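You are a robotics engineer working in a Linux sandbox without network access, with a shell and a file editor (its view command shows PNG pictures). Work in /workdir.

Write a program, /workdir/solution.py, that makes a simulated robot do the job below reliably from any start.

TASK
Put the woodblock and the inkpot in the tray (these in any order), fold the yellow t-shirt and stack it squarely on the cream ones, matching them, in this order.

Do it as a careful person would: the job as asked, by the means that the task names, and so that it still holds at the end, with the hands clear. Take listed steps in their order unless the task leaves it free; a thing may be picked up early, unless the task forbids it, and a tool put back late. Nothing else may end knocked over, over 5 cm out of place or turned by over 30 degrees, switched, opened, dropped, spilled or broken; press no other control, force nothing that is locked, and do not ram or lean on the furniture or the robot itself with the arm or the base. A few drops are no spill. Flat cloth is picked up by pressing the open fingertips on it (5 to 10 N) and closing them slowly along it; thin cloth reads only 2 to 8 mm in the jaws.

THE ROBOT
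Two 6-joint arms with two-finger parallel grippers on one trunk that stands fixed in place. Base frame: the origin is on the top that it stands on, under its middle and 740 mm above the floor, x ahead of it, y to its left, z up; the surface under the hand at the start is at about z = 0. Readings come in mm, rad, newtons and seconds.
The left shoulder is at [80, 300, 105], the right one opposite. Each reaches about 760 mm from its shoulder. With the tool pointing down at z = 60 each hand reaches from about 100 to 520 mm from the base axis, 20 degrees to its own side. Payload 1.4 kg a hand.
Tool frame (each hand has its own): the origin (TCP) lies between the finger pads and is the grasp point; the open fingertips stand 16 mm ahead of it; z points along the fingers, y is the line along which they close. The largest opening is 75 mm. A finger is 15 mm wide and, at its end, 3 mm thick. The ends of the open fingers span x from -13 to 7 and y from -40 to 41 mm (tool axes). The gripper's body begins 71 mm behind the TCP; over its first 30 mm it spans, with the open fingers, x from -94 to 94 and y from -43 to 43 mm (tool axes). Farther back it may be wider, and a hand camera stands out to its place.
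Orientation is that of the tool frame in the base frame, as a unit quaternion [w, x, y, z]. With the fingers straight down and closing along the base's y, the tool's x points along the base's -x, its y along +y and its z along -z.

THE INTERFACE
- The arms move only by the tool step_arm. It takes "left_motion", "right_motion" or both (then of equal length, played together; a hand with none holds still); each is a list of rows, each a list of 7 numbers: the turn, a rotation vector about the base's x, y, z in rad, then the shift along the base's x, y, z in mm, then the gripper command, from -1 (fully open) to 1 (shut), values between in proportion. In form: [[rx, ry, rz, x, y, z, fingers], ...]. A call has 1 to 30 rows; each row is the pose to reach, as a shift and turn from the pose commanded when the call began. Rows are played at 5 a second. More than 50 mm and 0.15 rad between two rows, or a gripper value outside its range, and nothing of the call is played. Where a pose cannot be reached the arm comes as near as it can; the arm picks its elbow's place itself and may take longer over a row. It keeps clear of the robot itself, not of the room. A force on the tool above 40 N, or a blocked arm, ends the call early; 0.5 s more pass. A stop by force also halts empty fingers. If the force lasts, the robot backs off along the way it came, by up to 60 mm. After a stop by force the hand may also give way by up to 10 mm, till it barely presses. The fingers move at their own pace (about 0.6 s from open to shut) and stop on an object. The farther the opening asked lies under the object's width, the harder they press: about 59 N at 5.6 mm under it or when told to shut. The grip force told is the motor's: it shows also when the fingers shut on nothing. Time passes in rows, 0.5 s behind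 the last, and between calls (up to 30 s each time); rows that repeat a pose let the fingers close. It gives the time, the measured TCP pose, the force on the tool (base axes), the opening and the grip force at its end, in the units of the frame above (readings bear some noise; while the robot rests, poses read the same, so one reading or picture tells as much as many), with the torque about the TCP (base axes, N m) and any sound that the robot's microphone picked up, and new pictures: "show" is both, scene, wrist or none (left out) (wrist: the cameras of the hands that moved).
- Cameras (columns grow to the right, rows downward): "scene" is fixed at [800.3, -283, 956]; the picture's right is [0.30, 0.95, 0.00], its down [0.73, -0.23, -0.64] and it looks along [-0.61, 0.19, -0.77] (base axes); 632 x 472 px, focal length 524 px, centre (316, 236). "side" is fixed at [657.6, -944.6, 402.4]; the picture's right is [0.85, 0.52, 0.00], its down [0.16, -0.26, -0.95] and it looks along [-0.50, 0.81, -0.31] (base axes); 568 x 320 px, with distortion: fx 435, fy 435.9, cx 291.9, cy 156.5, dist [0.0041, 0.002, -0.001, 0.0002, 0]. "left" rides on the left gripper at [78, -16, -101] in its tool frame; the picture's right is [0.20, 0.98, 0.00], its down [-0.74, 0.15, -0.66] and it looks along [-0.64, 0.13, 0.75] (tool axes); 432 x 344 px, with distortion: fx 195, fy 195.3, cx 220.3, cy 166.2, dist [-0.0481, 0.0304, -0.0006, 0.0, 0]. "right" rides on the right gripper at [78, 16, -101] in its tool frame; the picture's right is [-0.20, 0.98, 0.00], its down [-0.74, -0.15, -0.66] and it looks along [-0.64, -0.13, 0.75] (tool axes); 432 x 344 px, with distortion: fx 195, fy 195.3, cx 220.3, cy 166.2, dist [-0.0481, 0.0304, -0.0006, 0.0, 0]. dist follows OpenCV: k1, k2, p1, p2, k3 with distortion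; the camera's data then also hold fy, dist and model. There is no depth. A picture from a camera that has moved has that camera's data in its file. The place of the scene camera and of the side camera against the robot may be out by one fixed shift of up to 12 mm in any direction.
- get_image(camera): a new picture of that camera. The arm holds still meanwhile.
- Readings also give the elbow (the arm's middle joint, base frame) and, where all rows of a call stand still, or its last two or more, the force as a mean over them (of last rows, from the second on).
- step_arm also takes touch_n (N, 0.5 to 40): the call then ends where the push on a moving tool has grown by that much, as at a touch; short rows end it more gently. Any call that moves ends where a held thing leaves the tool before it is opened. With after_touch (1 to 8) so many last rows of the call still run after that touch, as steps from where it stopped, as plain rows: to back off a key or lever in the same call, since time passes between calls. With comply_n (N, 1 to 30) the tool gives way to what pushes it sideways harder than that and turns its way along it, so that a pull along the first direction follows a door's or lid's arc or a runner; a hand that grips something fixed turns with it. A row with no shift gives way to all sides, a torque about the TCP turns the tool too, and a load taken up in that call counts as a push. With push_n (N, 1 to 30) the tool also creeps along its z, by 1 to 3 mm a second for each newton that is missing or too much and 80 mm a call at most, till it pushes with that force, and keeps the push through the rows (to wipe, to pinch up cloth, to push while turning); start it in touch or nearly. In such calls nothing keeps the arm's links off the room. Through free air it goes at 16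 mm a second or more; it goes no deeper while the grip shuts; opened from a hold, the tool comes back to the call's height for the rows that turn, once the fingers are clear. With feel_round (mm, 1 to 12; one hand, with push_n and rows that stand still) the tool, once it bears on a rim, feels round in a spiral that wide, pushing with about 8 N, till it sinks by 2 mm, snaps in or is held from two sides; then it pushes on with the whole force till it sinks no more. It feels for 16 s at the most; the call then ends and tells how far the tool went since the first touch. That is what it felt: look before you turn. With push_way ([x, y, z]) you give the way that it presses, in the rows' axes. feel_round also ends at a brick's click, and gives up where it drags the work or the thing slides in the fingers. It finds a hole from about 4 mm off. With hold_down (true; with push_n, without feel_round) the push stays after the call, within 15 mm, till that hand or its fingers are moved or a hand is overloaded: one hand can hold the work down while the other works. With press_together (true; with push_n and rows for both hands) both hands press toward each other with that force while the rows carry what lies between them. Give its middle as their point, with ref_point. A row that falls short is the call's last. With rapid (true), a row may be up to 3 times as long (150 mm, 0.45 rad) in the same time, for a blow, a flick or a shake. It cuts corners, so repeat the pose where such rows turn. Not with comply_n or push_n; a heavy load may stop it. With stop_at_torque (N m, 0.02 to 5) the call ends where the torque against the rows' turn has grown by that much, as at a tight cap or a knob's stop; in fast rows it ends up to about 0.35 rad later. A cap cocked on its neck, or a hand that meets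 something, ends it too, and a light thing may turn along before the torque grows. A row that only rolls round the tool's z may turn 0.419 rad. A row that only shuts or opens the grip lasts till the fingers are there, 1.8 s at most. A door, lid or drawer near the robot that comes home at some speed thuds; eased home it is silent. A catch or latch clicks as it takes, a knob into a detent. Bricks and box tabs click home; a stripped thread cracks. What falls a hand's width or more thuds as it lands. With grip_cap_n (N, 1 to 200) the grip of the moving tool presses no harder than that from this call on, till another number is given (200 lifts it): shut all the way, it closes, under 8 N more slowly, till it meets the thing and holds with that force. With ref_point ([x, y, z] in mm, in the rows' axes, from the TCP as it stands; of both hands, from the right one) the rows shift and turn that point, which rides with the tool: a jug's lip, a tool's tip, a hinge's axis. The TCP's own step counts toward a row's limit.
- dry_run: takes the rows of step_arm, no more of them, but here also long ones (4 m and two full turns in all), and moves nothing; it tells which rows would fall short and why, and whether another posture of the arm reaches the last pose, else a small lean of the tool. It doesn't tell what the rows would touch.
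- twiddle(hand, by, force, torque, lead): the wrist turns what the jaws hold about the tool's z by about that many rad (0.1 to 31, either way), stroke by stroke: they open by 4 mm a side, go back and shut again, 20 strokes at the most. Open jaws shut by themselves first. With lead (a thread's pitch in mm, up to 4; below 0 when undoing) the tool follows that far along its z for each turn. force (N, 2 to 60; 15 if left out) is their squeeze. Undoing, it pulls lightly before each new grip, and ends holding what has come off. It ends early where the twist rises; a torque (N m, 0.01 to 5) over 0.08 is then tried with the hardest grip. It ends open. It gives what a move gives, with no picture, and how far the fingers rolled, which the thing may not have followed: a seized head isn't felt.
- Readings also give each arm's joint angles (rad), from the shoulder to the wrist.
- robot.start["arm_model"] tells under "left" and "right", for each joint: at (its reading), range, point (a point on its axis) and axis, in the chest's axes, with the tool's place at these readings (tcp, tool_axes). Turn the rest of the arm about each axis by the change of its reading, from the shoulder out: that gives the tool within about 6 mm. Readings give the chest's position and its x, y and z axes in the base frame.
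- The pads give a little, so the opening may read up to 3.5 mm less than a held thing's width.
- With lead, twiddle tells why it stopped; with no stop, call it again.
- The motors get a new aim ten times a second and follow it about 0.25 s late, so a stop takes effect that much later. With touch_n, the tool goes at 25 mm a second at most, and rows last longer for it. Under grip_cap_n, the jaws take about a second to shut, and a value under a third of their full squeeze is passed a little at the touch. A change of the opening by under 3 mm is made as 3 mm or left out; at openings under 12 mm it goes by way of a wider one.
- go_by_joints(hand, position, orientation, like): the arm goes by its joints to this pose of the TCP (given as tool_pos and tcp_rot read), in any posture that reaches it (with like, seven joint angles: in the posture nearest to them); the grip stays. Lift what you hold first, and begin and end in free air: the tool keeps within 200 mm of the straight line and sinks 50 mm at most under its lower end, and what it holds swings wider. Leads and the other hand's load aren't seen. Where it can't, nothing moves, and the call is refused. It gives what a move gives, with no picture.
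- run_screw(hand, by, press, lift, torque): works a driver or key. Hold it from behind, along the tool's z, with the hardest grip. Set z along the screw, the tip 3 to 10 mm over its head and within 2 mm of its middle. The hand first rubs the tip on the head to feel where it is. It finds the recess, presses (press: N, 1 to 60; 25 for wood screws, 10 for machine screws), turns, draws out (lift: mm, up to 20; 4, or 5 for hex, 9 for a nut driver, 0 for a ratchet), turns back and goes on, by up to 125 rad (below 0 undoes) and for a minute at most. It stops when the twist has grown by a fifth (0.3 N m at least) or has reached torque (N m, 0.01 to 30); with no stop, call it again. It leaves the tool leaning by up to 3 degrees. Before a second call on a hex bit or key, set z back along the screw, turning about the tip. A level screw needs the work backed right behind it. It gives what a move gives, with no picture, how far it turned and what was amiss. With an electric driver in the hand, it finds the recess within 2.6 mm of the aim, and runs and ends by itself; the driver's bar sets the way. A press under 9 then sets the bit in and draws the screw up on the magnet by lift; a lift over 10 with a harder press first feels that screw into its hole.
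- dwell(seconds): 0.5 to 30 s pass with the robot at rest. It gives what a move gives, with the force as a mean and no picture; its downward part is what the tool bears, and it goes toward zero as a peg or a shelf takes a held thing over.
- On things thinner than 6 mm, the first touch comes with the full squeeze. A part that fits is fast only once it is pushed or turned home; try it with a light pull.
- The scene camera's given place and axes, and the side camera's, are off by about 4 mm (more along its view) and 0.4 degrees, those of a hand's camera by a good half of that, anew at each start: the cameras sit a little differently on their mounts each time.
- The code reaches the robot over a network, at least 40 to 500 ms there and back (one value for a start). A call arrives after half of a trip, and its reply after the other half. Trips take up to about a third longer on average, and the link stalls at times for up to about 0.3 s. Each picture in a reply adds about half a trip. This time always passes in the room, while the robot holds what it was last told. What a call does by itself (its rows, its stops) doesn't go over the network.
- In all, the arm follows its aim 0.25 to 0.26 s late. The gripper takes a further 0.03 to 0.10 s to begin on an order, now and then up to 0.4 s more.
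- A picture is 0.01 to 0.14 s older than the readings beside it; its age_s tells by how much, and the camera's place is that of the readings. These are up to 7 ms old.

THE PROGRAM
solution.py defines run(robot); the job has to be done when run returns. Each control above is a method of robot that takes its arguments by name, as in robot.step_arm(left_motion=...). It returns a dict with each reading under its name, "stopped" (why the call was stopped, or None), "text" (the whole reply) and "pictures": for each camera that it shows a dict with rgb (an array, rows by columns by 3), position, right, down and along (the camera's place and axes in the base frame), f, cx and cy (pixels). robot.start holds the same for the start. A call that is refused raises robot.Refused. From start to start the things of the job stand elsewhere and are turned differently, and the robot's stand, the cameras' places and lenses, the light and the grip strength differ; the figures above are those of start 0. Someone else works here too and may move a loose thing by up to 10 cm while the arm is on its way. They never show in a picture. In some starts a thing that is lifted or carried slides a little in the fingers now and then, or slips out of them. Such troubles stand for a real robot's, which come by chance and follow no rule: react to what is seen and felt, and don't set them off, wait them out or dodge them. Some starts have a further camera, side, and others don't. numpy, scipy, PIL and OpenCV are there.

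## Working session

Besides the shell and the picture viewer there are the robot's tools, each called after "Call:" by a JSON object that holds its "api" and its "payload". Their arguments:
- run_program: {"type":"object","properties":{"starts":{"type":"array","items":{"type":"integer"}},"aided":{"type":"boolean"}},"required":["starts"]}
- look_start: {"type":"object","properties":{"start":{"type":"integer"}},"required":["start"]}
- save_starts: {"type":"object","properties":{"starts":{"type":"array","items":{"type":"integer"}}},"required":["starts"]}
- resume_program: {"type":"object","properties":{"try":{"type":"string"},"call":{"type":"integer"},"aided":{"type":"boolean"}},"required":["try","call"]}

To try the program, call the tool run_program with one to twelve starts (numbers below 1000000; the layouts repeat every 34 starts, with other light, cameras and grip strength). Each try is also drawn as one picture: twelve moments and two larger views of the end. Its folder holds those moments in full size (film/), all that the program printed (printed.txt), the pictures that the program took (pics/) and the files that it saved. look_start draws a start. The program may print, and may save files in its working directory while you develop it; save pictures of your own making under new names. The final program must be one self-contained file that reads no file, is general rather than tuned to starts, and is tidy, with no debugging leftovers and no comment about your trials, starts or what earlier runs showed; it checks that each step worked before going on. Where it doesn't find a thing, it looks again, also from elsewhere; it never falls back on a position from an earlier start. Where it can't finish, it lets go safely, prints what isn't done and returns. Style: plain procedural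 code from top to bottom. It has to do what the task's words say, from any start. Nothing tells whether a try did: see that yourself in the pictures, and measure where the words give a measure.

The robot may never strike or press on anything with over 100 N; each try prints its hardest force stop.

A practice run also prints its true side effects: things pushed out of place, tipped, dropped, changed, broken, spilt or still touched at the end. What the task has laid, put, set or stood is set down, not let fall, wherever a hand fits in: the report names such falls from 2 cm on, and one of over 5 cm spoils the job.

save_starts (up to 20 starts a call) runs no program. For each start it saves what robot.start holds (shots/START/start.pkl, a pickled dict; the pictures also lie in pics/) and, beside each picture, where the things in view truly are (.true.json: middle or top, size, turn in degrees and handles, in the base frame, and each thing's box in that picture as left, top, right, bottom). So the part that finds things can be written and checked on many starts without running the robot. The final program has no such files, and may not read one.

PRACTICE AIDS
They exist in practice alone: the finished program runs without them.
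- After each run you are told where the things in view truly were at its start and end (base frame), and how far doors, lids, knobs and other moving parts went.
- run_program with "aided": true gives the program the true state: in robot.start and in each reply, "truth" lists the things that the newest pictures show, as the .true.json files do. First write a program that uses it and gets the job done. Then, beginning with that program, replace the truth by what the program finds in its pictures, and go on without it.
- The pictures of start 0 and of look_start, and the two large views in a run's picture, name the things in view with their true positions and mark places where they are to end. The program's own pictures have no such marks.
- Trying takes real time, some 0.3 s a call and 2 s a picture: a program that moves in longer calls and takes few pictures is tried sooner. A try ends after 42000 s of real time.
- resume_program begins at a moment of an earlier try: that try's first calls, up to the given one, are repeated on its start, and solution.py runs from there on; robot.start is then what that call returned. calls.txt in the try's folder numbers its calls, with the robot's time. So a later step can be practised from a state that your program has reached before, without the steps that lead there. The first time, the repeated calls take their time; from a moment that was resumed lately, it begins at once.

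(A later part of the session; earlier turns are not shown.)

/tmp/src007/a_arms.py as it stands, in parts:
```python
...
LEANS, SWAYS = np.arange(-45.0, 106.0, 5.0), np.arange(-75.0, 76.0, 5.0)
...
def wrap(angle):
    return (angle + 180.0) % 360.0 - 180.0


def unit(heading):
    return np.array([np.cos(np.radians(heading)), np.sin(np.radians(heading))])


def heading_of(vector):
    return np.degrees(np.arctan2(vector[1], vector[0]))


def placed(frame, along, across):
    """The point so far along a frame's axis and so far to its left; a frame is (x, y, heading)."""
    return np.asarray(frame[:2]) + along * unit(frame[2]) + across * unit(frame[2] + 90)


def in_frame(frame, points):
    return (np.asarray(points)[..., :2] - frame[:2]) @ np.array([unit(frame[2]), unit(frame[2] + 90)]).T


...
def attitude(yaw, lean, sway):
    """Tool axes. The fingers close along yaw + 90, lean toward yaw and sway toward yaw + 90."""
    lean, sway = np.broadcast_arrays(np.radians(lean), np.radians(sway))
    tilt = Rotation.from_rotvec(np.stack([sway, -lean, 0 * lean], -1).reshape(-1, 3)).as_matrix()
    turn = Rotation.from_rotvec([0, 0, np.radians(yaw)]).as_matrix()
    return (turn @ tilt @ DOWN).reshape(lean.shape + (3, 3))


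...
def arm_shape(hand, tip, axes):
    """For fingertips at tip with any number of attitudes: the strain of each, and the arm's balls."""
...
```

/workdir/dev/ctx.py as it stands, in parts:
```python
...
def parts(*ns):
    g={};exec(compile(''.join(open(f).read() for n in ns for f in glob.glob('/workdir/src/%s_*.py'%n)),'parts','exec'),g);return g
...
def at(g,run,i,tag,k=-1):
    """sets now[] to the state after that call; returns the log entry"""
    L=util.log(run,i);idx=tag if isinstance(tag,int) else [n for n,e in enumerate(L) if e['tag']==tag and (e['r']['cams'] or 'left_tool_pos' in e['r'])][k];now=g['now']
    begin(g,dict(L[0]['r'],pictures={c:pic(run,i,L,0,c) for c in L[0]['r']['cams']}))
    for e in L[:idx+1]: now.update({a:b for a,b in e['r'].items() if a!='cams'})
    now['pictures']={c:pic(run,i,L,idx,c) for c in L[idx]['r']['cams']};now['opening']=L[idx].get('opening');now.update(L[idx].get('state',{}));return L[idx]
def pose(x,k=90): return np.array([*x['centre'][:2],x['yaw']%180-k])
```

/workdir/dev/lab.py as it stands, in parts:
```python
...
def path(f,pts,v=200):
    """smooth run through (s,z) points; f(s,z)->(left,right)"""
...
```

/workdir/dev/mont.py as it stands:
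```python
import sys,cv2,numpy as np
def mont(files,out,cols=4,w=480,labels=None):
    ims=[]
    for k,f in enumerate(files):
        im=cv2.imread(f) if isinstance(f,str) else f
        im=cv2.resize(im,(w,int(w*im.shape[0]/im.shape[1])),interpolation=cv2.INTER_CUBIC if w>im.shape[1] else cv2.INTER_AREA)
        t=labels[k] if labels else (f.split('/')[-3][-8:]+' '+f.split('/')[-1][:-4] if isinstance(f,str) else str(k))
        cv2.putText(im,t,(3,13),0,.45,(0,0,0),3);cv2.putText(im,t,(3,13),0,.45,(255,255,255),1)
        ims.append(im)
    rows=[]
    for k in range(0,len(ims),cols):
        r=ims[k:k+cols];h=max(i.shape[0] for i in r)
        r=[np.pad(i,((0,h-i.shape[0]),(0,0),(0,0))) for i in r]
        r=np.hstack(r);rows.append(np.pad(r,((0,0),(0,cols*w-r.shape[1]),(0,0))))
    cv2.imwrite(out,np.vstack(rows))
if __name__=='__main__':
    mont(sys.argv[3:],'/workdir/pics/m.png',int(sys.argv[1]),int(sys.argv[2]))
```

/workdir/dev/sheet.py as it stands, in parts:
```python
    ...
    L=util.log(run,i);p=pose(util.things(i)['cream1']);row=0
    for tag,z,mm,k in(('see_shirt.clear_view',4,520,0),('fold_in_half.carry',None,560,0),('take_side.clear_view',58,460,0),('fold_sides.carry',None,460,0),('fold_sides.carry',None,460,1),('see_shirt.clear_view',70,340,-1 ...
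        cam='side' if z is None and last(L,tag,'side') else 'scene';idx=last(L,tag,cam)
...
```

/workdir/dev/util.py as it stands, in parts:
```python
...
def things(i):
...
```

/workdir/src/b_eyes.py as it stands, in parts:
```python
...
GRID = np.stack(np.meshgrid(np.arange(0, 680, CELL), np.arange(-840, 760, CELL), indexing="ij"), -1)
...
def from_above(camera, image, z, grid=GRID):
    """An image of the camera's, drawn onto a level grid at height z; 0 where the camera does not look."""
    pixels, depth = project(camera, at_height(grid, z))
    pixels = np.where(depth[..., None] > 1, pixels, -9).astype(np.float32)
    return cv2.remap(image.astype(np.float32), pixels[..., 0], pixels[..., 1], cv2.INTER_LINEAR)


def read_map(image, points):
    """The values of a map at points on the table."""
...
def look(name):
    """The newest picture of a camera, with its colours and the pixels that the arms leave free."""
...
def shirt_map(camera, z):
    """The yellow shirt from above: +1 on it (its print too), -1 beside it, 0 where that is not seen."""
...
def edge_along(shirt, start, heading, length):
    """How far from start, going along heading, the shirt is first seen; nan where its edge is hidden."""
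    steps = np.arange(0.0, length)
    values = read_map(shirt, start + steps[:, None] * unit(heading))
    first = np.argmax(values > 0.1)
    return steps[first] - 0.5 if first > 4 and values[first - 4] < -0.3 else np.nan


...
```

View /workdir/pics/m.png

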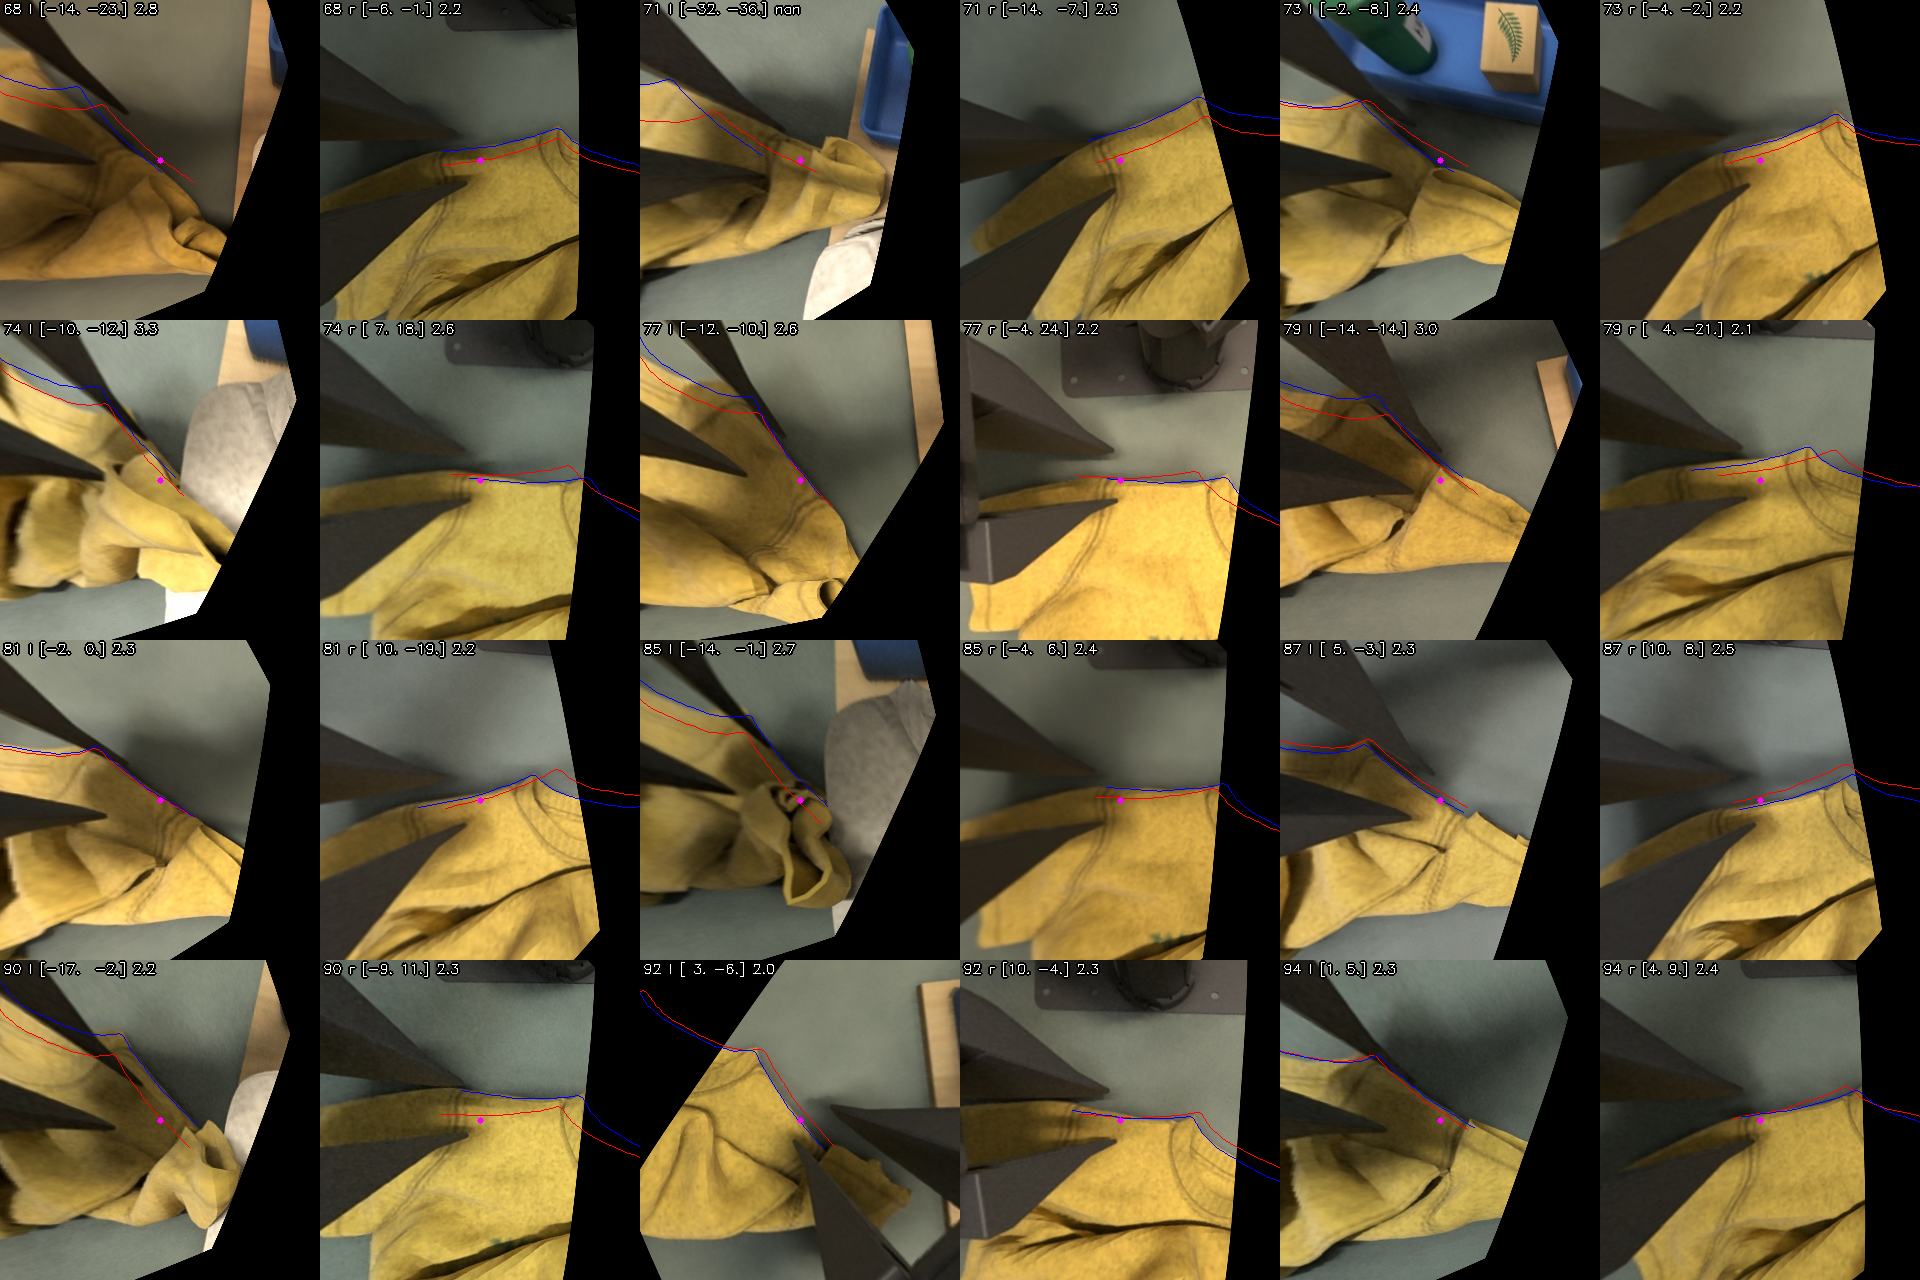

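```bash
cd /workdir; cat > /tmp/r.py <<'EOF'
import sys;sys.path.insert(0,'/workdir/dev')
from ctx import *
g=parts('a','b','c','e');globals().update({k:v for k,v in g.items() if k[0]!='_'})
np.set_printoptions(precision=0,suppress=True,linewidth=200,legacy='1.25')
for i in (11,19,1,8,10,29):
    T=util.things(i);p=pose(T['cream1']);b=T['stock board'];print(i,'pile',p,'board',np.array(b['centre']),b['size'],round(b['yaw']),'tray',pose(T['tray']),'shirt',np.array(T['yellow t-shirt']['centre']))
    for al in(-40,-70):
      for z in(60,120,210,340):
        out=[]
        for ac in range(-110,131,20):
            P=np.array([*placed(p,al,ac),z]);s=min(arm_shape('right',P,attitude(y,LEANS[:,None],np.arange(-75,106,5.)))[0].min() for y in (p[2],p[2]+15));out.append('%4.1f'%min(s,9.9))
        print('  ',al,z,' '.join(out))
EOF
python3 /tmp/r.py; cat dev/lab.py; cat dev/t7.py; cat dev/r.sh
```

```text
11 pile [409. 147.  13.] board [348. 131.   3.] [220.0, 360.0, 6.0] 103 tray [221. 102.  13.] shirt [ 277. -409.   32.]
   -40 60  0.0  0.0  0.0  0.0  0.0  0.0  0.0  0.0  0.0  0.0  0.0  0.0  0.0
   -40 120  0.0  0.0  0.0  0.0  0.0  0.0  0.0  0.0  0.0  0.0  0.0  0.0  0.0
   -40 210  0.0  0.0  0.0  0.0  0.0  0.0  0.0  0.0  0.0  0.0  0.0  0.0  0.0
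   -40 340  0.0  0.0  0.0  0.0  0.0  0.0  0.0  0.0  0.0  0.0  0.0  0.0  0.0
   -70 60  0.0  0.0  0.0  0.0  0.0  0.0  0.0  0.0  0.0  0.0  0.0  0.0  0.0
   -70 120  0.0  0.0  0.0  0.0  0.0  0.0  0.0  0.0  0.0  0.0  0.0  0.0  0.0
   -70 210  0.0  0.0  0.0  0.0  0.0  0.0  0.0  0.0  0.0  0.0  0.0  0.0  0.0
   -70 340  0.0  0.0  0.0  0.0  0.0  0.0  0.0  0.0  0.0  0.0  0.0  0.0  0.0
19 pile [410. 190.  -5.] board [347. 194.   3.] [220.0, 360.0, 6.0] 85 tray [218. 206.  -5.] shirt [ 312. -372.   32.]
   -40 60  0.0  0.0  0.0  0.0  0.0  0.0  0.0  0.0  0.0  0.0  0.0  0.0  0.0
   -40 120  0.0  0.0  0.0  0.0  0.0  0.0  0.0  0.0  0.0  0.0  0.0  0.0  0.0
   -40 210  0.0  0.0  0.0  0.0  0.0  0.0  0.0  0.0  0.0  0.0  0.0  0.0  0.0
   -40 340  0.0  0.0  0.0  0.0  0.0  0.0  0.0  0.0  0.0  0.0  0.0  0.0  0.0
   -70 60  0.0  0.0  0.0  0.0  0.0  0.0  0.0  0.0  0.0  0.0  0.0  0.0  0.0
   -70 120  0.0  0.0  0.0  0.0  0.0  0.0  0.0  0.0  0.0  0.0  0.0  0.0  0.0
   -70 210  0.0  0.0  0.0  0.0  0.0  0.0  0.0  0.0  0.0  0.0  0.0  0.0  0.0
   -70 340  0.0  0.0  0.0  0.0  0.0  0.0  0.0  0.0  0.0  0.0  0.0  0.0  0.0
1 pile [431. 231. -18.] board [370. 249.   3.] [220.0, 360.0, 6.0] 71 tray [247. 291. -19.] shirt [ 354. -316.   32.]
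   -40 60  0.0  0.0  0.0  0.0  0.0  0.0  0.0  0.0  0.0  0.0  0.0  0.2  0.6
   -40 120  0.0  0.0  0.0  0.0  0.0  0.0  0.0  0.0  0.0  0.0  0.0  0.0  0.0
   -40 210  0.0  0.0  0.0  0.0  0.0  0.0  0.0  0.0  0.0  0.0  0.0  0.0  0.1
   -40 340  0.0  0.0  0.0  0.0  0.0  0.0  0.0  0.0  0.0  0.0  0.0  0.4  5.3
   -70 60  0.0  0.0  0.0  0.0  0.0  0.0  0.0  0.0  0.0  0.0  0.0  0.1  0.5
   -70 120  0.0  0.0  0.0  0.0  0.0  0.0  0.0  0.0  0.0  0.0  0.0  0.0  0.0
   -70 210  0.0  0.0  0.0  0.0  0.0  0.0  0.0  0.0  0.0  0.0  0.0  0.0  0.0
   -70 340  0.0  0.0  0.0  0.0  0.0  0.0  0.0  0.0  0.0  0.0  0.0  0.2  2.8
8 pile [453. 308.   0.] board [389. 307.   3.] [220.0, 360.0, 6.0] 90 tray [260. 307.   0.] shirt [ 277. -207.   32.]
   -40 60  0.0  0.0  0.0  0.0  0.0  0.0  0.0  0.1  0.4  1.0  3.3  9.9  9.9
   -40 120  0.0  0.0  0.0  0.0  0.0  0.0  0.0  0.0  0.0  0.0  0.6  5.6  9.9
   -40 210  0.0  0.0  0.0  0.0  0.0  0.0  0.0  0.0  0.0  0.1  0.9  8.7  9.9
   -40 340  0.0  0.0  0.0  0.0  0.0  0.0  0.0  0.0  0.5  5.4  9.9  9.9  9.9
   -70 60  0.0  0.0  0.0  0.0  0.0  0.0  0.0  0.0  0.1  0.5  1.2  4.8  9.9
   -70 120  0.0  0.0  0.0  0.0  0.0  0.0  0.0  0.0  0.0  0.0  0.1  0.9  8.2
   -70 210  0.0  0.0  0.0  0.0  0.0  0.0  0.0  0.0  0.0  0.0  0.2  2.4  9.9
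   -70 340  0.0  0.0  0.0  0.0  0.0  0.0  0.0  0.0  0.0  0.8  7.8  9.9  9.9
10 pile [421. 364.   8.] board [358. 354.   3.] [220.0, 360.0, 6.0] 98 tray [230. 336.   8.] shirt [ 346. -192.   32.]
   -40 60  0.0  0.0  0.0  0.0  0.0  0.1  0.4  1.0  2.4  9.6  9.9  9.9  9.9
   -40 120  0.0  0.0  0.0  0.0  0.0  0.0  0.0  0.0  0.3  1.8  9.9  9.9  9.9
   -40 210  0.0  0.0  0.0  0.0  0.0  0.0  0.0  0.0  0.4  4.7  9.9  9.9  9.9
   -40 340  0.0  0.0  0.0  0.0  0.0  0.0  0.3  2.5  9.9  9.9  9.9  9.9  9.9
   -70 60  0.0  0.0  0.0  0.0  0.0  0.0  0.1  0.4  0.9  2.2  9.7  9.9  9.9
   -70 120  0.0  0.0  0.0  0.0  0.0  0.0  0.0  0.0  0.0  0.4  2.8  9.9  9.9
   -70 210  0.0  0.0  0.0  0.0  0.0  0.0  0.0  0.0  0.0  0.5  5.7  9.9  9.9
   -70 340  0.0  0.0  0.0  0.0  0.0  0.0  0.0  0.3  3.1  9.9  9.9  9.9  9.9
29 pile [463. 376.   3.] board [400. 371.   3.] [220.0, 360.0, 6.0] 92 tray [270. 366.   2.] shirt [ 346. -286.   32.]
   -40 60  0.0  0.0  0.0  0.1  0.4  0.9  2.1  9.0  9.9  9.9  9.9  9.9  9.9
   -40 120  0.0  0.0  0.0  0.0  0.0  0.0  0.3  1.5  9.9  9.9  9.9  9.9  9.9
   -40 210  0.0  0.0  0.0  0.0  0.0  0.0  0.4  4.4  9.9  9.9  9.9  9.9  9.9
   -40 340  0.0  0.0  0.0  0.0  0.2  2.1  9.9  9.9  9.9  9.9  9.9  9.9  9.9
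   -70 60  0.0  0.0  0.0  0.0  0.1  0.3  0.9  2.1  9.4  9.9  9.9  9.9  9.9
   -70 120  0.0  0.0  0.0  0.0  0.0  0.0  0.0  0.4  2.9  9.9  9.9  9.9  9.9
   -70 210  0.0  0.0  0.0  0.0  0.0  0.0  0.0  0.5  5.8  9.9  9.9  9.9  9.9
   -70 340  0.0  0.0  0.0  0.0  0.0  0.3  3.1  9.9  9.9  9.9  9.9  9.9  9.9
"""strategy bench: two point-like hands on the local shirt"""
from cloth import *
import cloth
from mont import mont
from scipy.spatial.transform import Rotation as Rot
from kin import *
A3=lambda *a:np.array(a,float)
def tool(yaw,tilt=0): return Rz(np.radians(yaw))@Ry(-np.radians(tilt))@DOWN
HANDS={h:dict(p=A3(0,0,900),R=DOWN,at=[]) for h in 'lr'};IMS=[];LAB=[];EXTRA=[None]
def boxtris(c,h,yaw,col):
    v=np.array([[x,y,z] for x in(-1,1) for y in(-1,1) for z in(-1,1)])*h@Rz(np.radians(yaw)).T+c
    f=[(1,3,7,5,1),(0,1,3,2,.7),(4,5,7,6,.8),(0,1,5,4,.6),(2,3,7,6,.75)]
    return np.array([v[[q[0],q[k],q[k+1]]] for q in f for k in(1,2)]),np.array([np.array(col)*q[4] for q in f for k in(1,2)])
def world(front=530,pile=(380,30,0)):
    B=[((front-1000,0,-50),(1000,2000,50),0,15,F[0]),((pile[0],pile[1],22),(114,94,26),pile[2],8,F[1])]
    boxes(B);t=[boxtris(B[0][0],B[0][1],0,(120,150,125)),boxtris(B[1][0],B[1][1],B[1][3-1],(235,230,220))];EXTRA[0]=(np.vstack([x[0] for x in t]),np.vstack([x[1] for x in t]))
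def tick():
    k=0
    for H in HANDS.values():
        for t,w,q,cur in H['at']:
            new=H['p']+H['R']@q;AT[k]=4*t;AW[k]=[*w,1/(w@w)];AP[k,:3]=cur;AV[k,:3]=(new-cur)/50;cur[:]=new;k+=1
    K[2]=k;advance(5)
def wait(s):
    for _ in range(round(s*30)): tick()
def go(l=None,r=None,v=250,dl=None,dr=None):
    """straight moves; dl, dr: rotation vectors (deg)"""
    G={h:(HANDS[h]['p'].copy(),HANDS[h]['R'],A3(*p),np.radians(d if d is not None else [0,0,0])) for h,p,d in(('l',l,dl),('r',r,dr)) if p is not None}
    n=int(max(np.linalg.norm(g[2]-g[0]) for g in G.values())/v*30)+3;s=0
    ts=np.convolve(np.r_[np.zeros(4),np.arange(1,n+1)/n,np.ones(4)],np.ones(5)/5,'valid')
    for s in ts:
        for h,(p0,R0,p1,d) in G.items(): HANDS[h]['p']=p0+(p1-p0)*s;HANDS[h]['R']=Rot.from_rotvec(d*s).as_matrix()@R0
        tick()
def pinch(l=None,r=None,w=45,layers=99):
    """l, r: (x, y, heading of closing line)"""
    J=[]
    for h,a in(('l',l),('r',r)):
        if a is None: continue
        R=tool(a[2]-90);p=A3(a[0],a[1],0);hs=hits(p);z0=hs[-1][0]-1 if hs else 0;p[2]=z0+16;HANDS[h].update(p=p,R=R,at=[])
        for x in(-6,5):
            for s in(-1,0,1):
                c=p+R@[x,s*w/2,0];hs=hits(c)[:layers];n=len(hs)
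                for k,(z,t,wt) in enumerate(hs):
                    cur=A3(c[0],c[1],z);q0=R.T@(cur-p);m=n-1-k
                    q1=A3(x,s*(1.6+2.2*m),16-1.5-2*m) if s else A3(x,0,16-w/2+1-2.2*m)
                    HANDS[h]['at'].append([t,wt,q0.copy(),cur]);J.append((HANDS[h]['at'][-1],q0,q1,A3(x,s*w/2,16-1.2-2.1*m),s))
    for u in np.arange(1,7)/6:
        for a,q0,q1,qp,s in J: a[2][:]=q0+(qp-q0)*u
        tick()
    for u in np.arange(1,25)/24:
        for a,q0,q1,qp,s in J: a[2][:]=qp+(q1-qp)*(u if s else np.sqrt(1-(1-u)**2))
        tick()
def let(hs='lr'):
    for h in hs: HANDS[h]['at']=[]
    wait(.8)
def shot(tag,kind='t',mm=650):
    c=(X[:,:3].min(0)+X[:,:3].max(0))/2
    for k in kind: IMS.append(view(c,*{'t':((0,0,-1),(-1,0,0)),'o':((-1,.6,-.55),(0,0,1)),'b':((1,-.5,-.4),(0,0,1)),'x':((-1,0,-.12),(0,0,1)),'y':((0,1,-.12),(0,0,1)),'n':((1,0,-.12),(0,0,1))}[k],mm=mm,n=320,extra=EXTRA[0]));LAB.append(tag)
def done(cols=6,out='/workdir/pics/m.png'): mont(IMS,out,cols,320,LAB)
def at(u,v): return X[near(u,v),:3].astype(float)
def save(f): np.save(f,X)
def load(f): X[:]=np.load(f);V[:]=0
def height(c,yaw=0,n=200):
    """height map (2 mm cells, rows along the axis) and the u,v,face seen there"""
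    R=Rz(np.radians(yaw))
    def project(A): A=(A-[c[0],c[1],0])@R;return np.stack([n/2+A[:,1]/2,n/2+A[:,0]/2,(A[:,2]+1000)/1000],1)
    _,m,z=draw(project,A3(c[0],c[1],5000),n,n);t=IB[:n*n].reshape(n,n,4)[...,2].astype(int)*m
    return np.where(m,z*1000-1000,0),m,UVT[t]
def judge(c,yaw=0,z0=48):
    z,m,uv=height(c,yaw);r,k=np.nonzero(m);x,y=(r-100)*2.,(k-100)*2.;inner=cv2.erode(m.astype(np.uint8),np.ones((15,15)))>0
    g=np.hypot(*np.gradient(z,2));A=(X[:,:3]-[c[0],c[1],0])@Rz(np.radians(yaw));nk=(A[near(0,60)]+A[near(0,-60)])/2
    ys=[y[(x>a)&(x<a+30)] for a in(-90,60)]
    return dict(W=np.ptp(y),L=np.ptp(x),y0=y.min(),y1=y.max(),x0=x.min(),x1=x.max(),wn=np.ptp(ys[0]),wf=np.ptp(ys[1]),fill=100*m.sum()*4/np.ptp(x)/np.ptp(y),neck=nk[1]-(y.min()+y.max())/2,top=z.max()-z0,med=np.median(z[m])-z0,sd=z[inner].std(),steep=100*(g[inner]>.58).mean())
def fmt(d): return ' '.join('%s %.0f'%kv for kv in d.items())
def path(f,pts,v=200):
    """smooth run through (s,z) points; f(s,z)->(left,right)"""
    pts=np.array(pts,float);d=np.r_[0,np.cumsum(np.linalg.norm(np.diff(pts[:,:2],axis=0),axis=1)+1e-3)];n=int(d[-1]/v*30)+1
    Q=np.stack([np.interp(np.r_[np.zeros(5),np.linspace(0,d[-1],n),np.full(5,d[-1])],d,pts[:,k]) for k in range(pts.shape[1])],1)
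    Q=np.stack([np.convolve(Q[:,k],np.ones(6)/6,'valid') for k in range(Q.shape[1])],1);R0={h:HANDS[h]['R'] for h in 'lr'}
    for q in Q:
        o=f(*q)
        for k,h in enumerate('lr'):
            HANDS[h]['p']=A3(*o[k])
            if len(o)>2: HANDS[h]['R']=Rot.from_rotvec(np.radians(o[2])).as_matrix()@R0[h]
        tick()
"""C-direct: half fold on the pile, then the side folds"""
from lab import *
import sys,os
MAT=[(15,.5,.6),(12,.6,.6),(17,.4,.8),(13,.8,.4)];mi=int(sys.argv[1]);material(*MAT[mi]);px,py=400,0
def run(f,pts,v=220):
    """f(*pt)->(tip left, tip right, rotvec deg)"""
    pts=np.array(pts,float);d=np.r_[0,np.cumsum(np.linalg.norm(np.diff(pts,axis=0),axis=1)+1e-3)];n=int(d[-1]/v*30)+1
    Q=np.stack([np.interp(np.r_[np.zeros(5),np.linspace(0,d[-1],n),np.full(5,d[-1])],d,pts[:,k]) for k in range(pts.shape[1])],1)
    Q=np.stack([np.convolve(Q[:,k],np.ones(6)/6,'valid') for k in range(Q.shape[1])],1)
    for q in Q:
        o=f(*q)
        for k,h in enumerate('lr'):
            H=HANDS[h];H['R']=Rot.from_rotvec(np.radians(o[2])).as_matrix()@H['R0'];H['p']=A3(*o[k])-16*H['R'][:,2]
        tick()
def grab(l,r,w):
    pinch(l,r,w=w)
    for H in HANDS.values(): H['R0']=H['R']
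def half(v=135,sh=-40,s0=20,far=262,zf=182,end=44,sp=220,ins=8):
    f='/tmp/H%d_%d_%d.npy'%(mi,v,ins);x=px-114;u=np.interp(v,[56,142,246],[0,42,122])+ins
    world(2000,(-900,0,0));flat((x,py+sh),0);wait(.3);grab((x+u,py+sh+v,0),(x+u,py+sh-v,0),32)
    F=lambda s,z,t:((x+s,py+sh+v+3,z),(x+s,py+sh-v-3,z),(0,-t,0))
    run(F,[(u,0,0),(200,300,30),(150,480,55),(s0-30,480,55)],350);world(2000,(px,py,0));wait(1.2);shot('hang','b',520)
    z0=48+440-u-14
    run(F,[(s0-30,480,55),(s0-15,z0+10,55),(s0,z0-5,55),(far,48+zf,30),(far,45+zf,30),(end+12,48+22,0),(end,48+8,0)],sp);let();wait(.3);shot('half','t',480)
    hem=[at(440,k)[0]-x for k in(-160,-88,0,88,160)];print('  hem',np.round(hem),'neck',round(at(0,56)[0]-x),'fold',round(X[:,0].max()-x),'top',round(X[:,2].max()-48))
def sides(sn=66,sf=27,v=88,w=45,pts=None,sp=200,sd=1):
    x0,x1=at(0,56)[0],X[abs(X[:,1]-py)<60,0].max();yc=(at(0,56)[1]+at(0,-56)[1])/2+sd*v;m=(x0+x1)/2
    grab((x1-sf,yc,90),(x0+sn,yc,90),w);xf,xn=x1-sf-m+px,x0+sn-m+px
    F=lambda s,z,t=0:((xf+2,py+sd*s,48+z),(xn-2,py+sd*s,48+z),(0,-t,0));y0=sd*(yc-py)
    run(F,[(y0,0),(y0-20,100),(0,300),(90,350)],300);wait(1);shot('hang2','y',450)
    run(F,[(90,350)]+(pts or [(70,319),(-105,168),(-105,164),(78,22),(82,12)]),sp);let();wait(.3)
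if __name__=='__main__':
  for k,(a,b) in enumerate(eval(sys.argv[2])):
    half(**a);sides(**b);shot(str(k),'tx',330);print(mi,k,fmt(judge((px,py))))
  done(5,'/tmp/o%d.png'%(mi%2))
#!/bin/bash
# r.sh script "args0" "args1"
cd /workdir/dev; (eval "python3 $1 $2" >/tmp/a.txt 2>&1 & eval "python3 $1 $3" >/tmp/b.txt 2>&1; wait); cat /tmp/a.txt /tmp/b.txt
python3 -c "
import cv2,numpy as np
a=[cv2.imread('/tmp/o%d.png'%k) for k in (0,1)];w=max(x.shape[1] for x in a)
cv2.imwrite('/workdir/pics/m.png',np.vstack([np.pad(x,((0,0),(0,w-x.shape[1]),(0,0))) for x in a]))"
```

```bash
cd /workdir; cat > dev/t10.py <<'EOF'
"""halved shirt in its collar frame"""
import sys;sys.path.insert(0,'/workdir/dev')
from ctx import *
g=parts('a','b','c','e');globals().update({k:v for k,v in g.items() if k[0]!='_'});run=int(sys.argv[1]);ims=[];labs=[]
np.set_printoptions(precision=0,suppress=True,linewidth=200,legacy='1.25')
for i in map(int,sys.argv[2:]):
    L=util.log(run,i);N={n[0]:n[1:] for e in L[::-1] for n in e.get('notes',[])}
    if 'collar3' not in N: continue
    col=N['collar3'][1];z=N['target'][1]
    idx=[n for n,e in enumerate(L) if e['tag'].startswith('take_side.clear') and 'scene' in e['r']['cams']]
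    at(g,run,i,idx[0]);c=look('scene');sh=shirt_map(c,z+10)
    print(i,N['target'][2],'%.1f'%N['collar3'][0],in_frame(N['collar3'][2],col),np.array([300-edge_along(sh,placed(col,300,a),col[2]+180,200) for a in range(-120,121,30)]),
       np.array([[260-edge_along(sh,placed(col,al,s*260),col[2]-s*90,200) for s in(-1,1)] for al in(100,150,185)]).ravel())
    G=col[:2]+np.arange(-60,300,1.5)[:,None,None]*unit(col[2])+np.arange(-240,240,1.5)[None,:,None]*unit(col[2]+90)
    im=from_above(c,c['rgb'][...,::-1],z+10,G).astype(np.uint8);cv2.rectangle(im,(160-63,40),(160+63,40+148),(0,0,255),1)
    ims.append(cv2.resize(im,(480,360)));labs.append(str(i))
mont(ims,'/workdir/pics/m.png',4,480,labs)
EOF
python3 dev/t10.py 8 68 71 73 74 77 79 81 85 87 90 92 94
```

```text
68 1 2.5 [16. -3.] [216. 214. 216. 218. 210. 210. 204. 200. 198.] [192. 154. 194. 138. 174. 134.]
71 1 2.9 [24.  0.] [250. 252. 248. 248.  nan 252. 258. 266. 244.] [202. 154. 220. 134. 184. 136.]
73 -1 3.2 [ 10. -14.] [216. 218. 218. 220. 218. 218.  nan 200. 162.] [176. 146. 184. 132. 174. 114.]
74 1 3.4 [-17.  -9.] [218. 220. 220. 226. 228. 222. 216. 210. 202.] [190. 148. 176. 160. 160.  nan]
77 -1 3.8 [11. -7.] [208. 216. 214. 212. 208. 202. 196. 168.  nan] [198. 110. 186. 106. 160.  76.]
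79 -1 4.1 [  8. -12.] [204. 214. 196. 202. 208. 218. 222. 224. 226.] [126. 202. 136. 184. 134. 186.]
81 -1 3.3 [  8. -22.] [196. 206. 212. 222. 228. 244. 246. 240. 196.] [154. 126. 172. 146. 176. 128.]
85 1 2.8 [9. 3.] [218. 218. 212. 208. 208. 206. 204. 202. 198.] [206. 138. 212. 132. 210. 130.]
87 1 2.3 [-15.   1.] [210. 216. 220. 222. 222. 222. 220. 218. 212.] [180. 150. 212. 186. 206. 160.]
90 1 1.1 [15.  4.] [232. 228. 222. 218. 222. 222. 220. 214. 210.] [206. 142. 220. 142. 166. 142.]
92 -1 2.4 [-1.  3.] [224. 224. 226. 226. 228. 224. 222. 218. 214.] [176. 238. 184. 226. 180. 166.]
94 1 4.1 [-27.  -7.] [202. 208. 214. 222. 222. 220. 216. 210. 208.] [210. 138. 190. 144. 172. 144.]
```

View /workdir/pics/m.png

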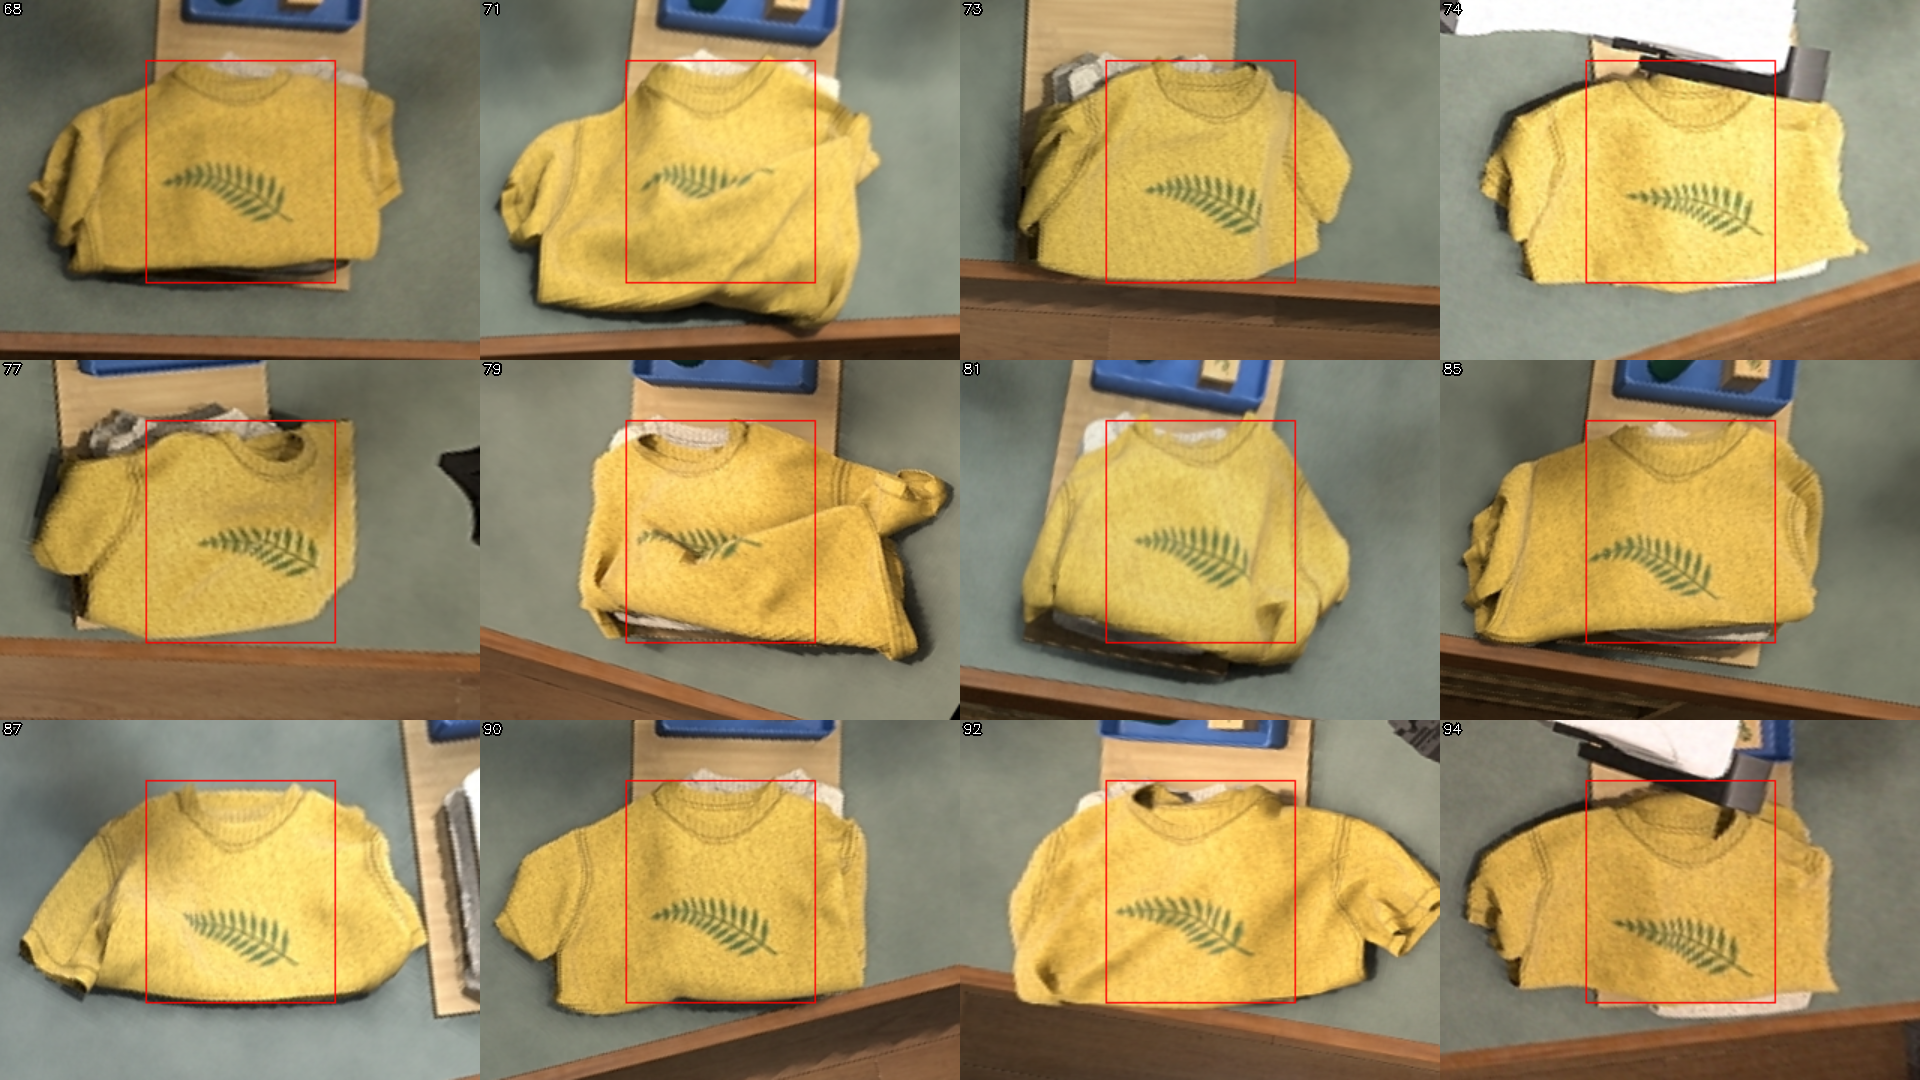

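```bash
cd /workdir; cat > dev/t11.py <<'EOF'
"""the print"""
import sys;sys.path.insert(0,'/workdir/dev')
from ctx import *
g=parts('a','b','c','e');globals().update({k:v for k,v in g.items() if k[0]!='_'});ims=[];labs=[]
np.set_printoptions(precision=0,suppress=True,linewidth=200,legacy='1.25')
def find_print(camera,z):
    shirt=cv2.erode((shirt_map(camera,z)>0.9).astype(np.uint8),np.ones((7,7)))>0
    warm=from_above(camera,camera['warm'],z)
    ink=np.clip((np.median(warm[shirt])-warm-0.04)/0.1,0,1)*shirt
    dens=cv2.blur(ink,(25,25));peak=GRID[np.unravel_index(dens.argmax(),dens.shape)]
    ink*=np.linalg.norm(GRID-peak,axis=-1)<100
    P=GRID[ink>0.3];w=ink[ink>0.3];c=w@P/w.sum();ev,V=np.linalg.eigh(np.cov(P.T,aweights=w))
    return c,w.sum()*4,np.sqrt(ev),heading_of(V[:,1]),ink
run=8
for i in map(int,sys.argv[1:]):
    L=util.log(run,i);N={n[0]:n[1:] for e in L[::-1] for n in e.get('notes',[])};z=N['target'][1];out=[]
    for tag,k,zz in(('take_side.clear_view',0,z+14),('see_shirt.clear_view',-1,72)):
        e=at(g,run,i,tag,k);c=look('scene');cc,a,sd,h,ink=find_print(c,zz);y=util.yel(e)
        pl=N['collar3'][2];fr=np.array([*y['neck'][:2],pl[2]])
        out.append('%s %s area %.0f sd %s h %.0f'%(in_frame(pl,cc),in_frame(fr,cc),a,sd,wrap(2*(h-pl[2]-90))/2))
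        st=np.arange(-120,120.);G=cc+np.stack(np.meshgrid(st,st,indexing='ij'),-1);im=from_above(c,c['rgb'][...,::-1],zz,G).astype(np.uint8);im[...,0]=np.maximum(im[...,0],255*read_map(ink,G));ims.append(im);labs.append(str(i))
    print(i,' | '.join(out))
mont(ims,'/workdir/pics/m.png',8,240,labs)
EOF
python3 dev/t11.py 68 71 73 74 77 79 81 85 87 90 92 94
```

```text
68 [148.  -6.] [129.  -5.] area 1794 sd [ 9. 28.] h -18 | [140.  38.] [124.  -1.] area 1122 sd [ 9. 24.] h -33
71 [150. -13.] [138.  -8.] area 862 sd [ 6. 21.] h 3 | [63. 71.] [85. 27.] area 1194 sd [ 8. 25.] h -41
73 [150.  -1.] [133.   3.] area 1856 sd [10. 27.] h -19 | [133. -26.] [132.  32.] area 2080 sd [10. 29.] h -7
74 [123.  10.] [116.  -4.] area 1123 sd [19. 27.] h 34 | [158.  88.] [134.  25.] area 380 sd [11. 19.] h -5
77 [141.   4.] [ 80. -17.] area 1280 sd [ 9. 26.] h -19 | [147. -26.] [113.   2.] area 1974 sd [ 9. 31.] h -15
79 [128. -18.] [97. 14.] area 714 sd [18. 24.] h -13 | [142. -55.] [105.  19.] area 752 sd [ 8. 19.] h 12
81 [144.  -2.] [122.  28.] area 1058 sd [12. 25.] h -13 | [130. -30.] [114.  40.] area 380 sd [ 7. 27.] h -0
85 [156.  -1.] [140.  -7.] area 2181 sd [10. 28.] h -16 | [148.  47.] [139.   1.] area 1705 sd [10. 26.] h -30
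87 [143.   4.] [123.   8.] area 1906 sd [13. 25.] h -19 | [150. 300.] [131.  29.] area 14 sd [ 1. 13.] h 60
90 [160.   7.] [146.  -6.] area 2338 sd [10. 27.] h -17 | [148.  60.] [143.   6.] area 2058 sd [11. 27.] h -14
92 [135.   3.] [115.  10.] area 2065 sd [23. 30.] h -27 | [136. -37.] [127.  20.] area 1424 sd [19. 29.] h -13
94 [134.  -6.] [113. -18.] area 1934 sd [ 9. 27.] h -21 | [154.  49.] [117. -10.] area 1502 sd [10. 22.] h -23
```

View /workdir/pics/m.png

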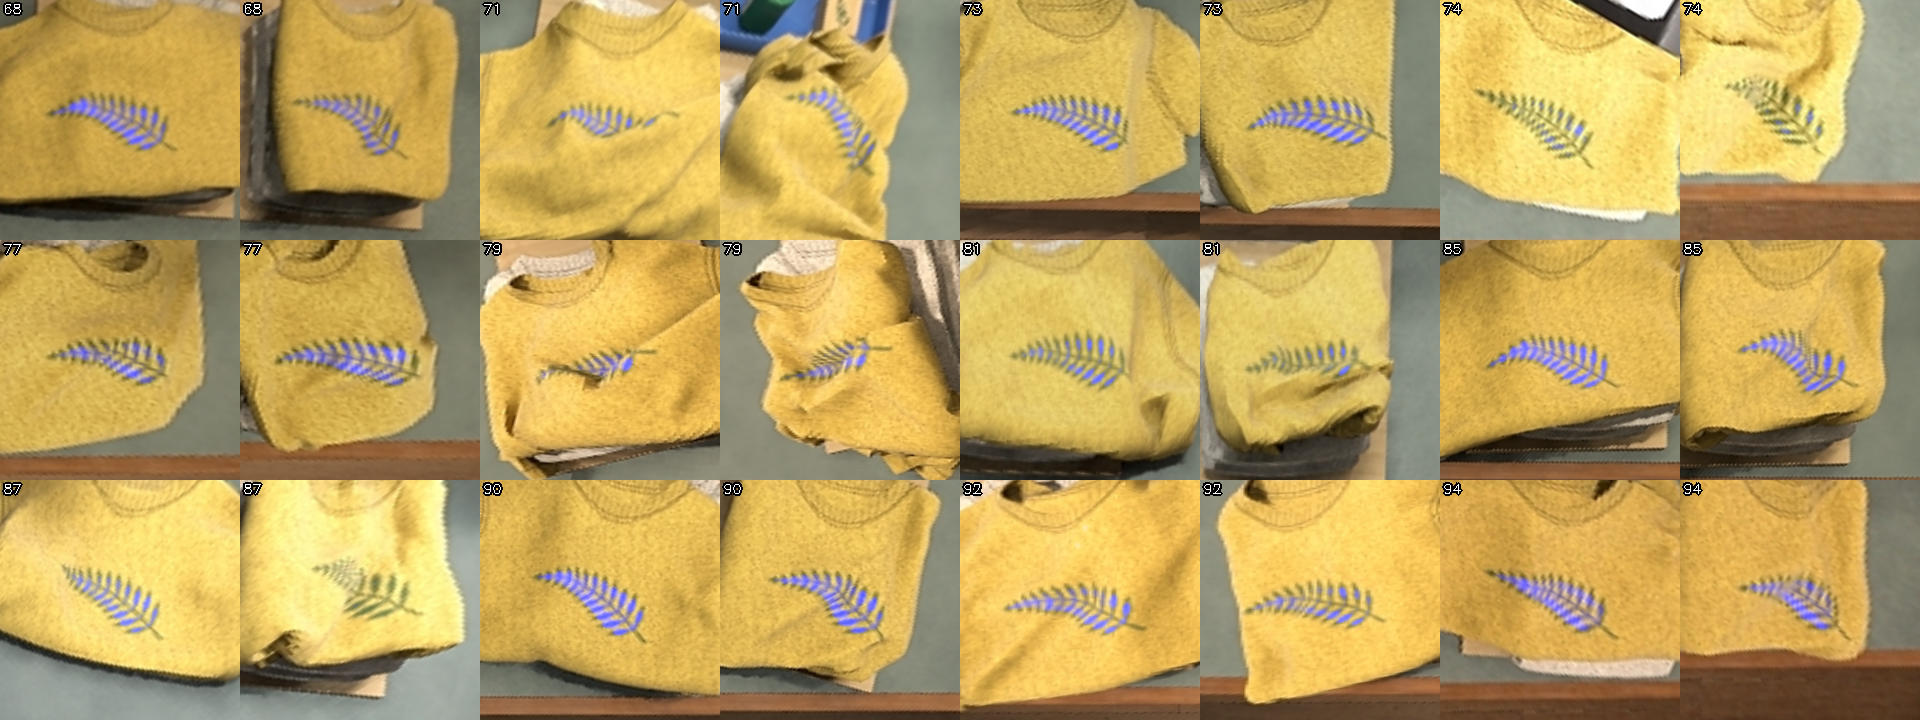

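```bash
cd /workdir; python3 - <<'EOF'
s=open('dev/t11.py').read()
s=s.replace("""    ink=np.clip((np.median(warm[shirt])-warm-0.04)/0.1,0,1)*shirt
""","""    red=warm+from_above(camera,camera['bright'],z)
    ink=((cv2.morphologyEx(red,cv2.MORPH_BLACKHAT,np.ones((11,11)))>0.2)&(warm<np.median(warm[shirt])-0.025)&shirt).astype(np.uint8)
    ink=cv2.morphologyEx(ink,cv2.MORPH_CLOSE,np.ones((5,5)));n,lab=cv2.connectedComponents(ink);ink=(lab==np.bincount(lab[lab>0],minlength=1).argmax())*1.0
""")
open('dev/t11.py','w').write(s)
EOF
python3 dev/t11.py 68 71 73 74 77 79 81 85 87 90 92 94
```

```text
68 [148.  -7.] [128.  -5.] area 2452 sd [ 9. 30.] h -14 | [137.  30.] [121.  -8.] area 1504 sd [10. 29.] h -26
71 [149. -10.] [138.  -5.] area 1500 sd [ 6. 25.] h 6 | [70. 76.] [93. 32.] area 1796 sd [ 8. 30.] h -41
73 [150.  -0.] [133.   3.] area 2576 sd [10. 27.] h -17 | [132. -24.] [131.  35.] area 3260 sd [10. 30.] h -7
74 [126.  24.] [119.  11.] area 308 sd [ 3. 14.] h -31 | [168.  75.] [144.  12.] area 588 sd [ 4. 13.] h -30
77 [140.   4.] [ 79. -17.] area 1896 sd [10. 33.] h -19 | [143. -35.] [109.  -7.] area 2784 sd [10. 33.] h -13
79 [132. -22.] [102.  11.] area 1308 sd [ 5. 27.] h -3 | [143. -58.] [106.  16.] area 1400 sd [ 6. 26.] h 10
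81 [142.  -1.] [120.  29.] area 3088 sd [11. 26.] h -11 | [130. -37.] [114.  33.] area 1908 sd [ 7. 29.] h 4
85 [156.  -1.] [140.  -7.] area 3036 sd [10. 30.] h -13 | [151.  49.] [143.   3.] area 2164 sd [10. 29.] h -24
87 [143.   1.] [123.   5.] area 2704 sd [ 9. 26.] h -20 | [145. 320.] [126.  49.] area 1056 sd [ 9. 15.] h 40
90 [159.   8.] [146.  -6.] area 3152 sd [10. 30.] h -16 | [148.  58.] [142.   5.] area 3204 sd [11. 28.] h -13
92 [142.   4.] [122.  11.] area 2920 sd [10. 32.] h -17 | [144. -17.] [136.  41.] area 1912 sd [10. 16.] h -13
94 [141.  12.] [120.   1.] area 1588 sd [ 9. 14.] h -26 | [168.  62.] [130.   4.] area 504 sd [ 6. 13.] h -23
```

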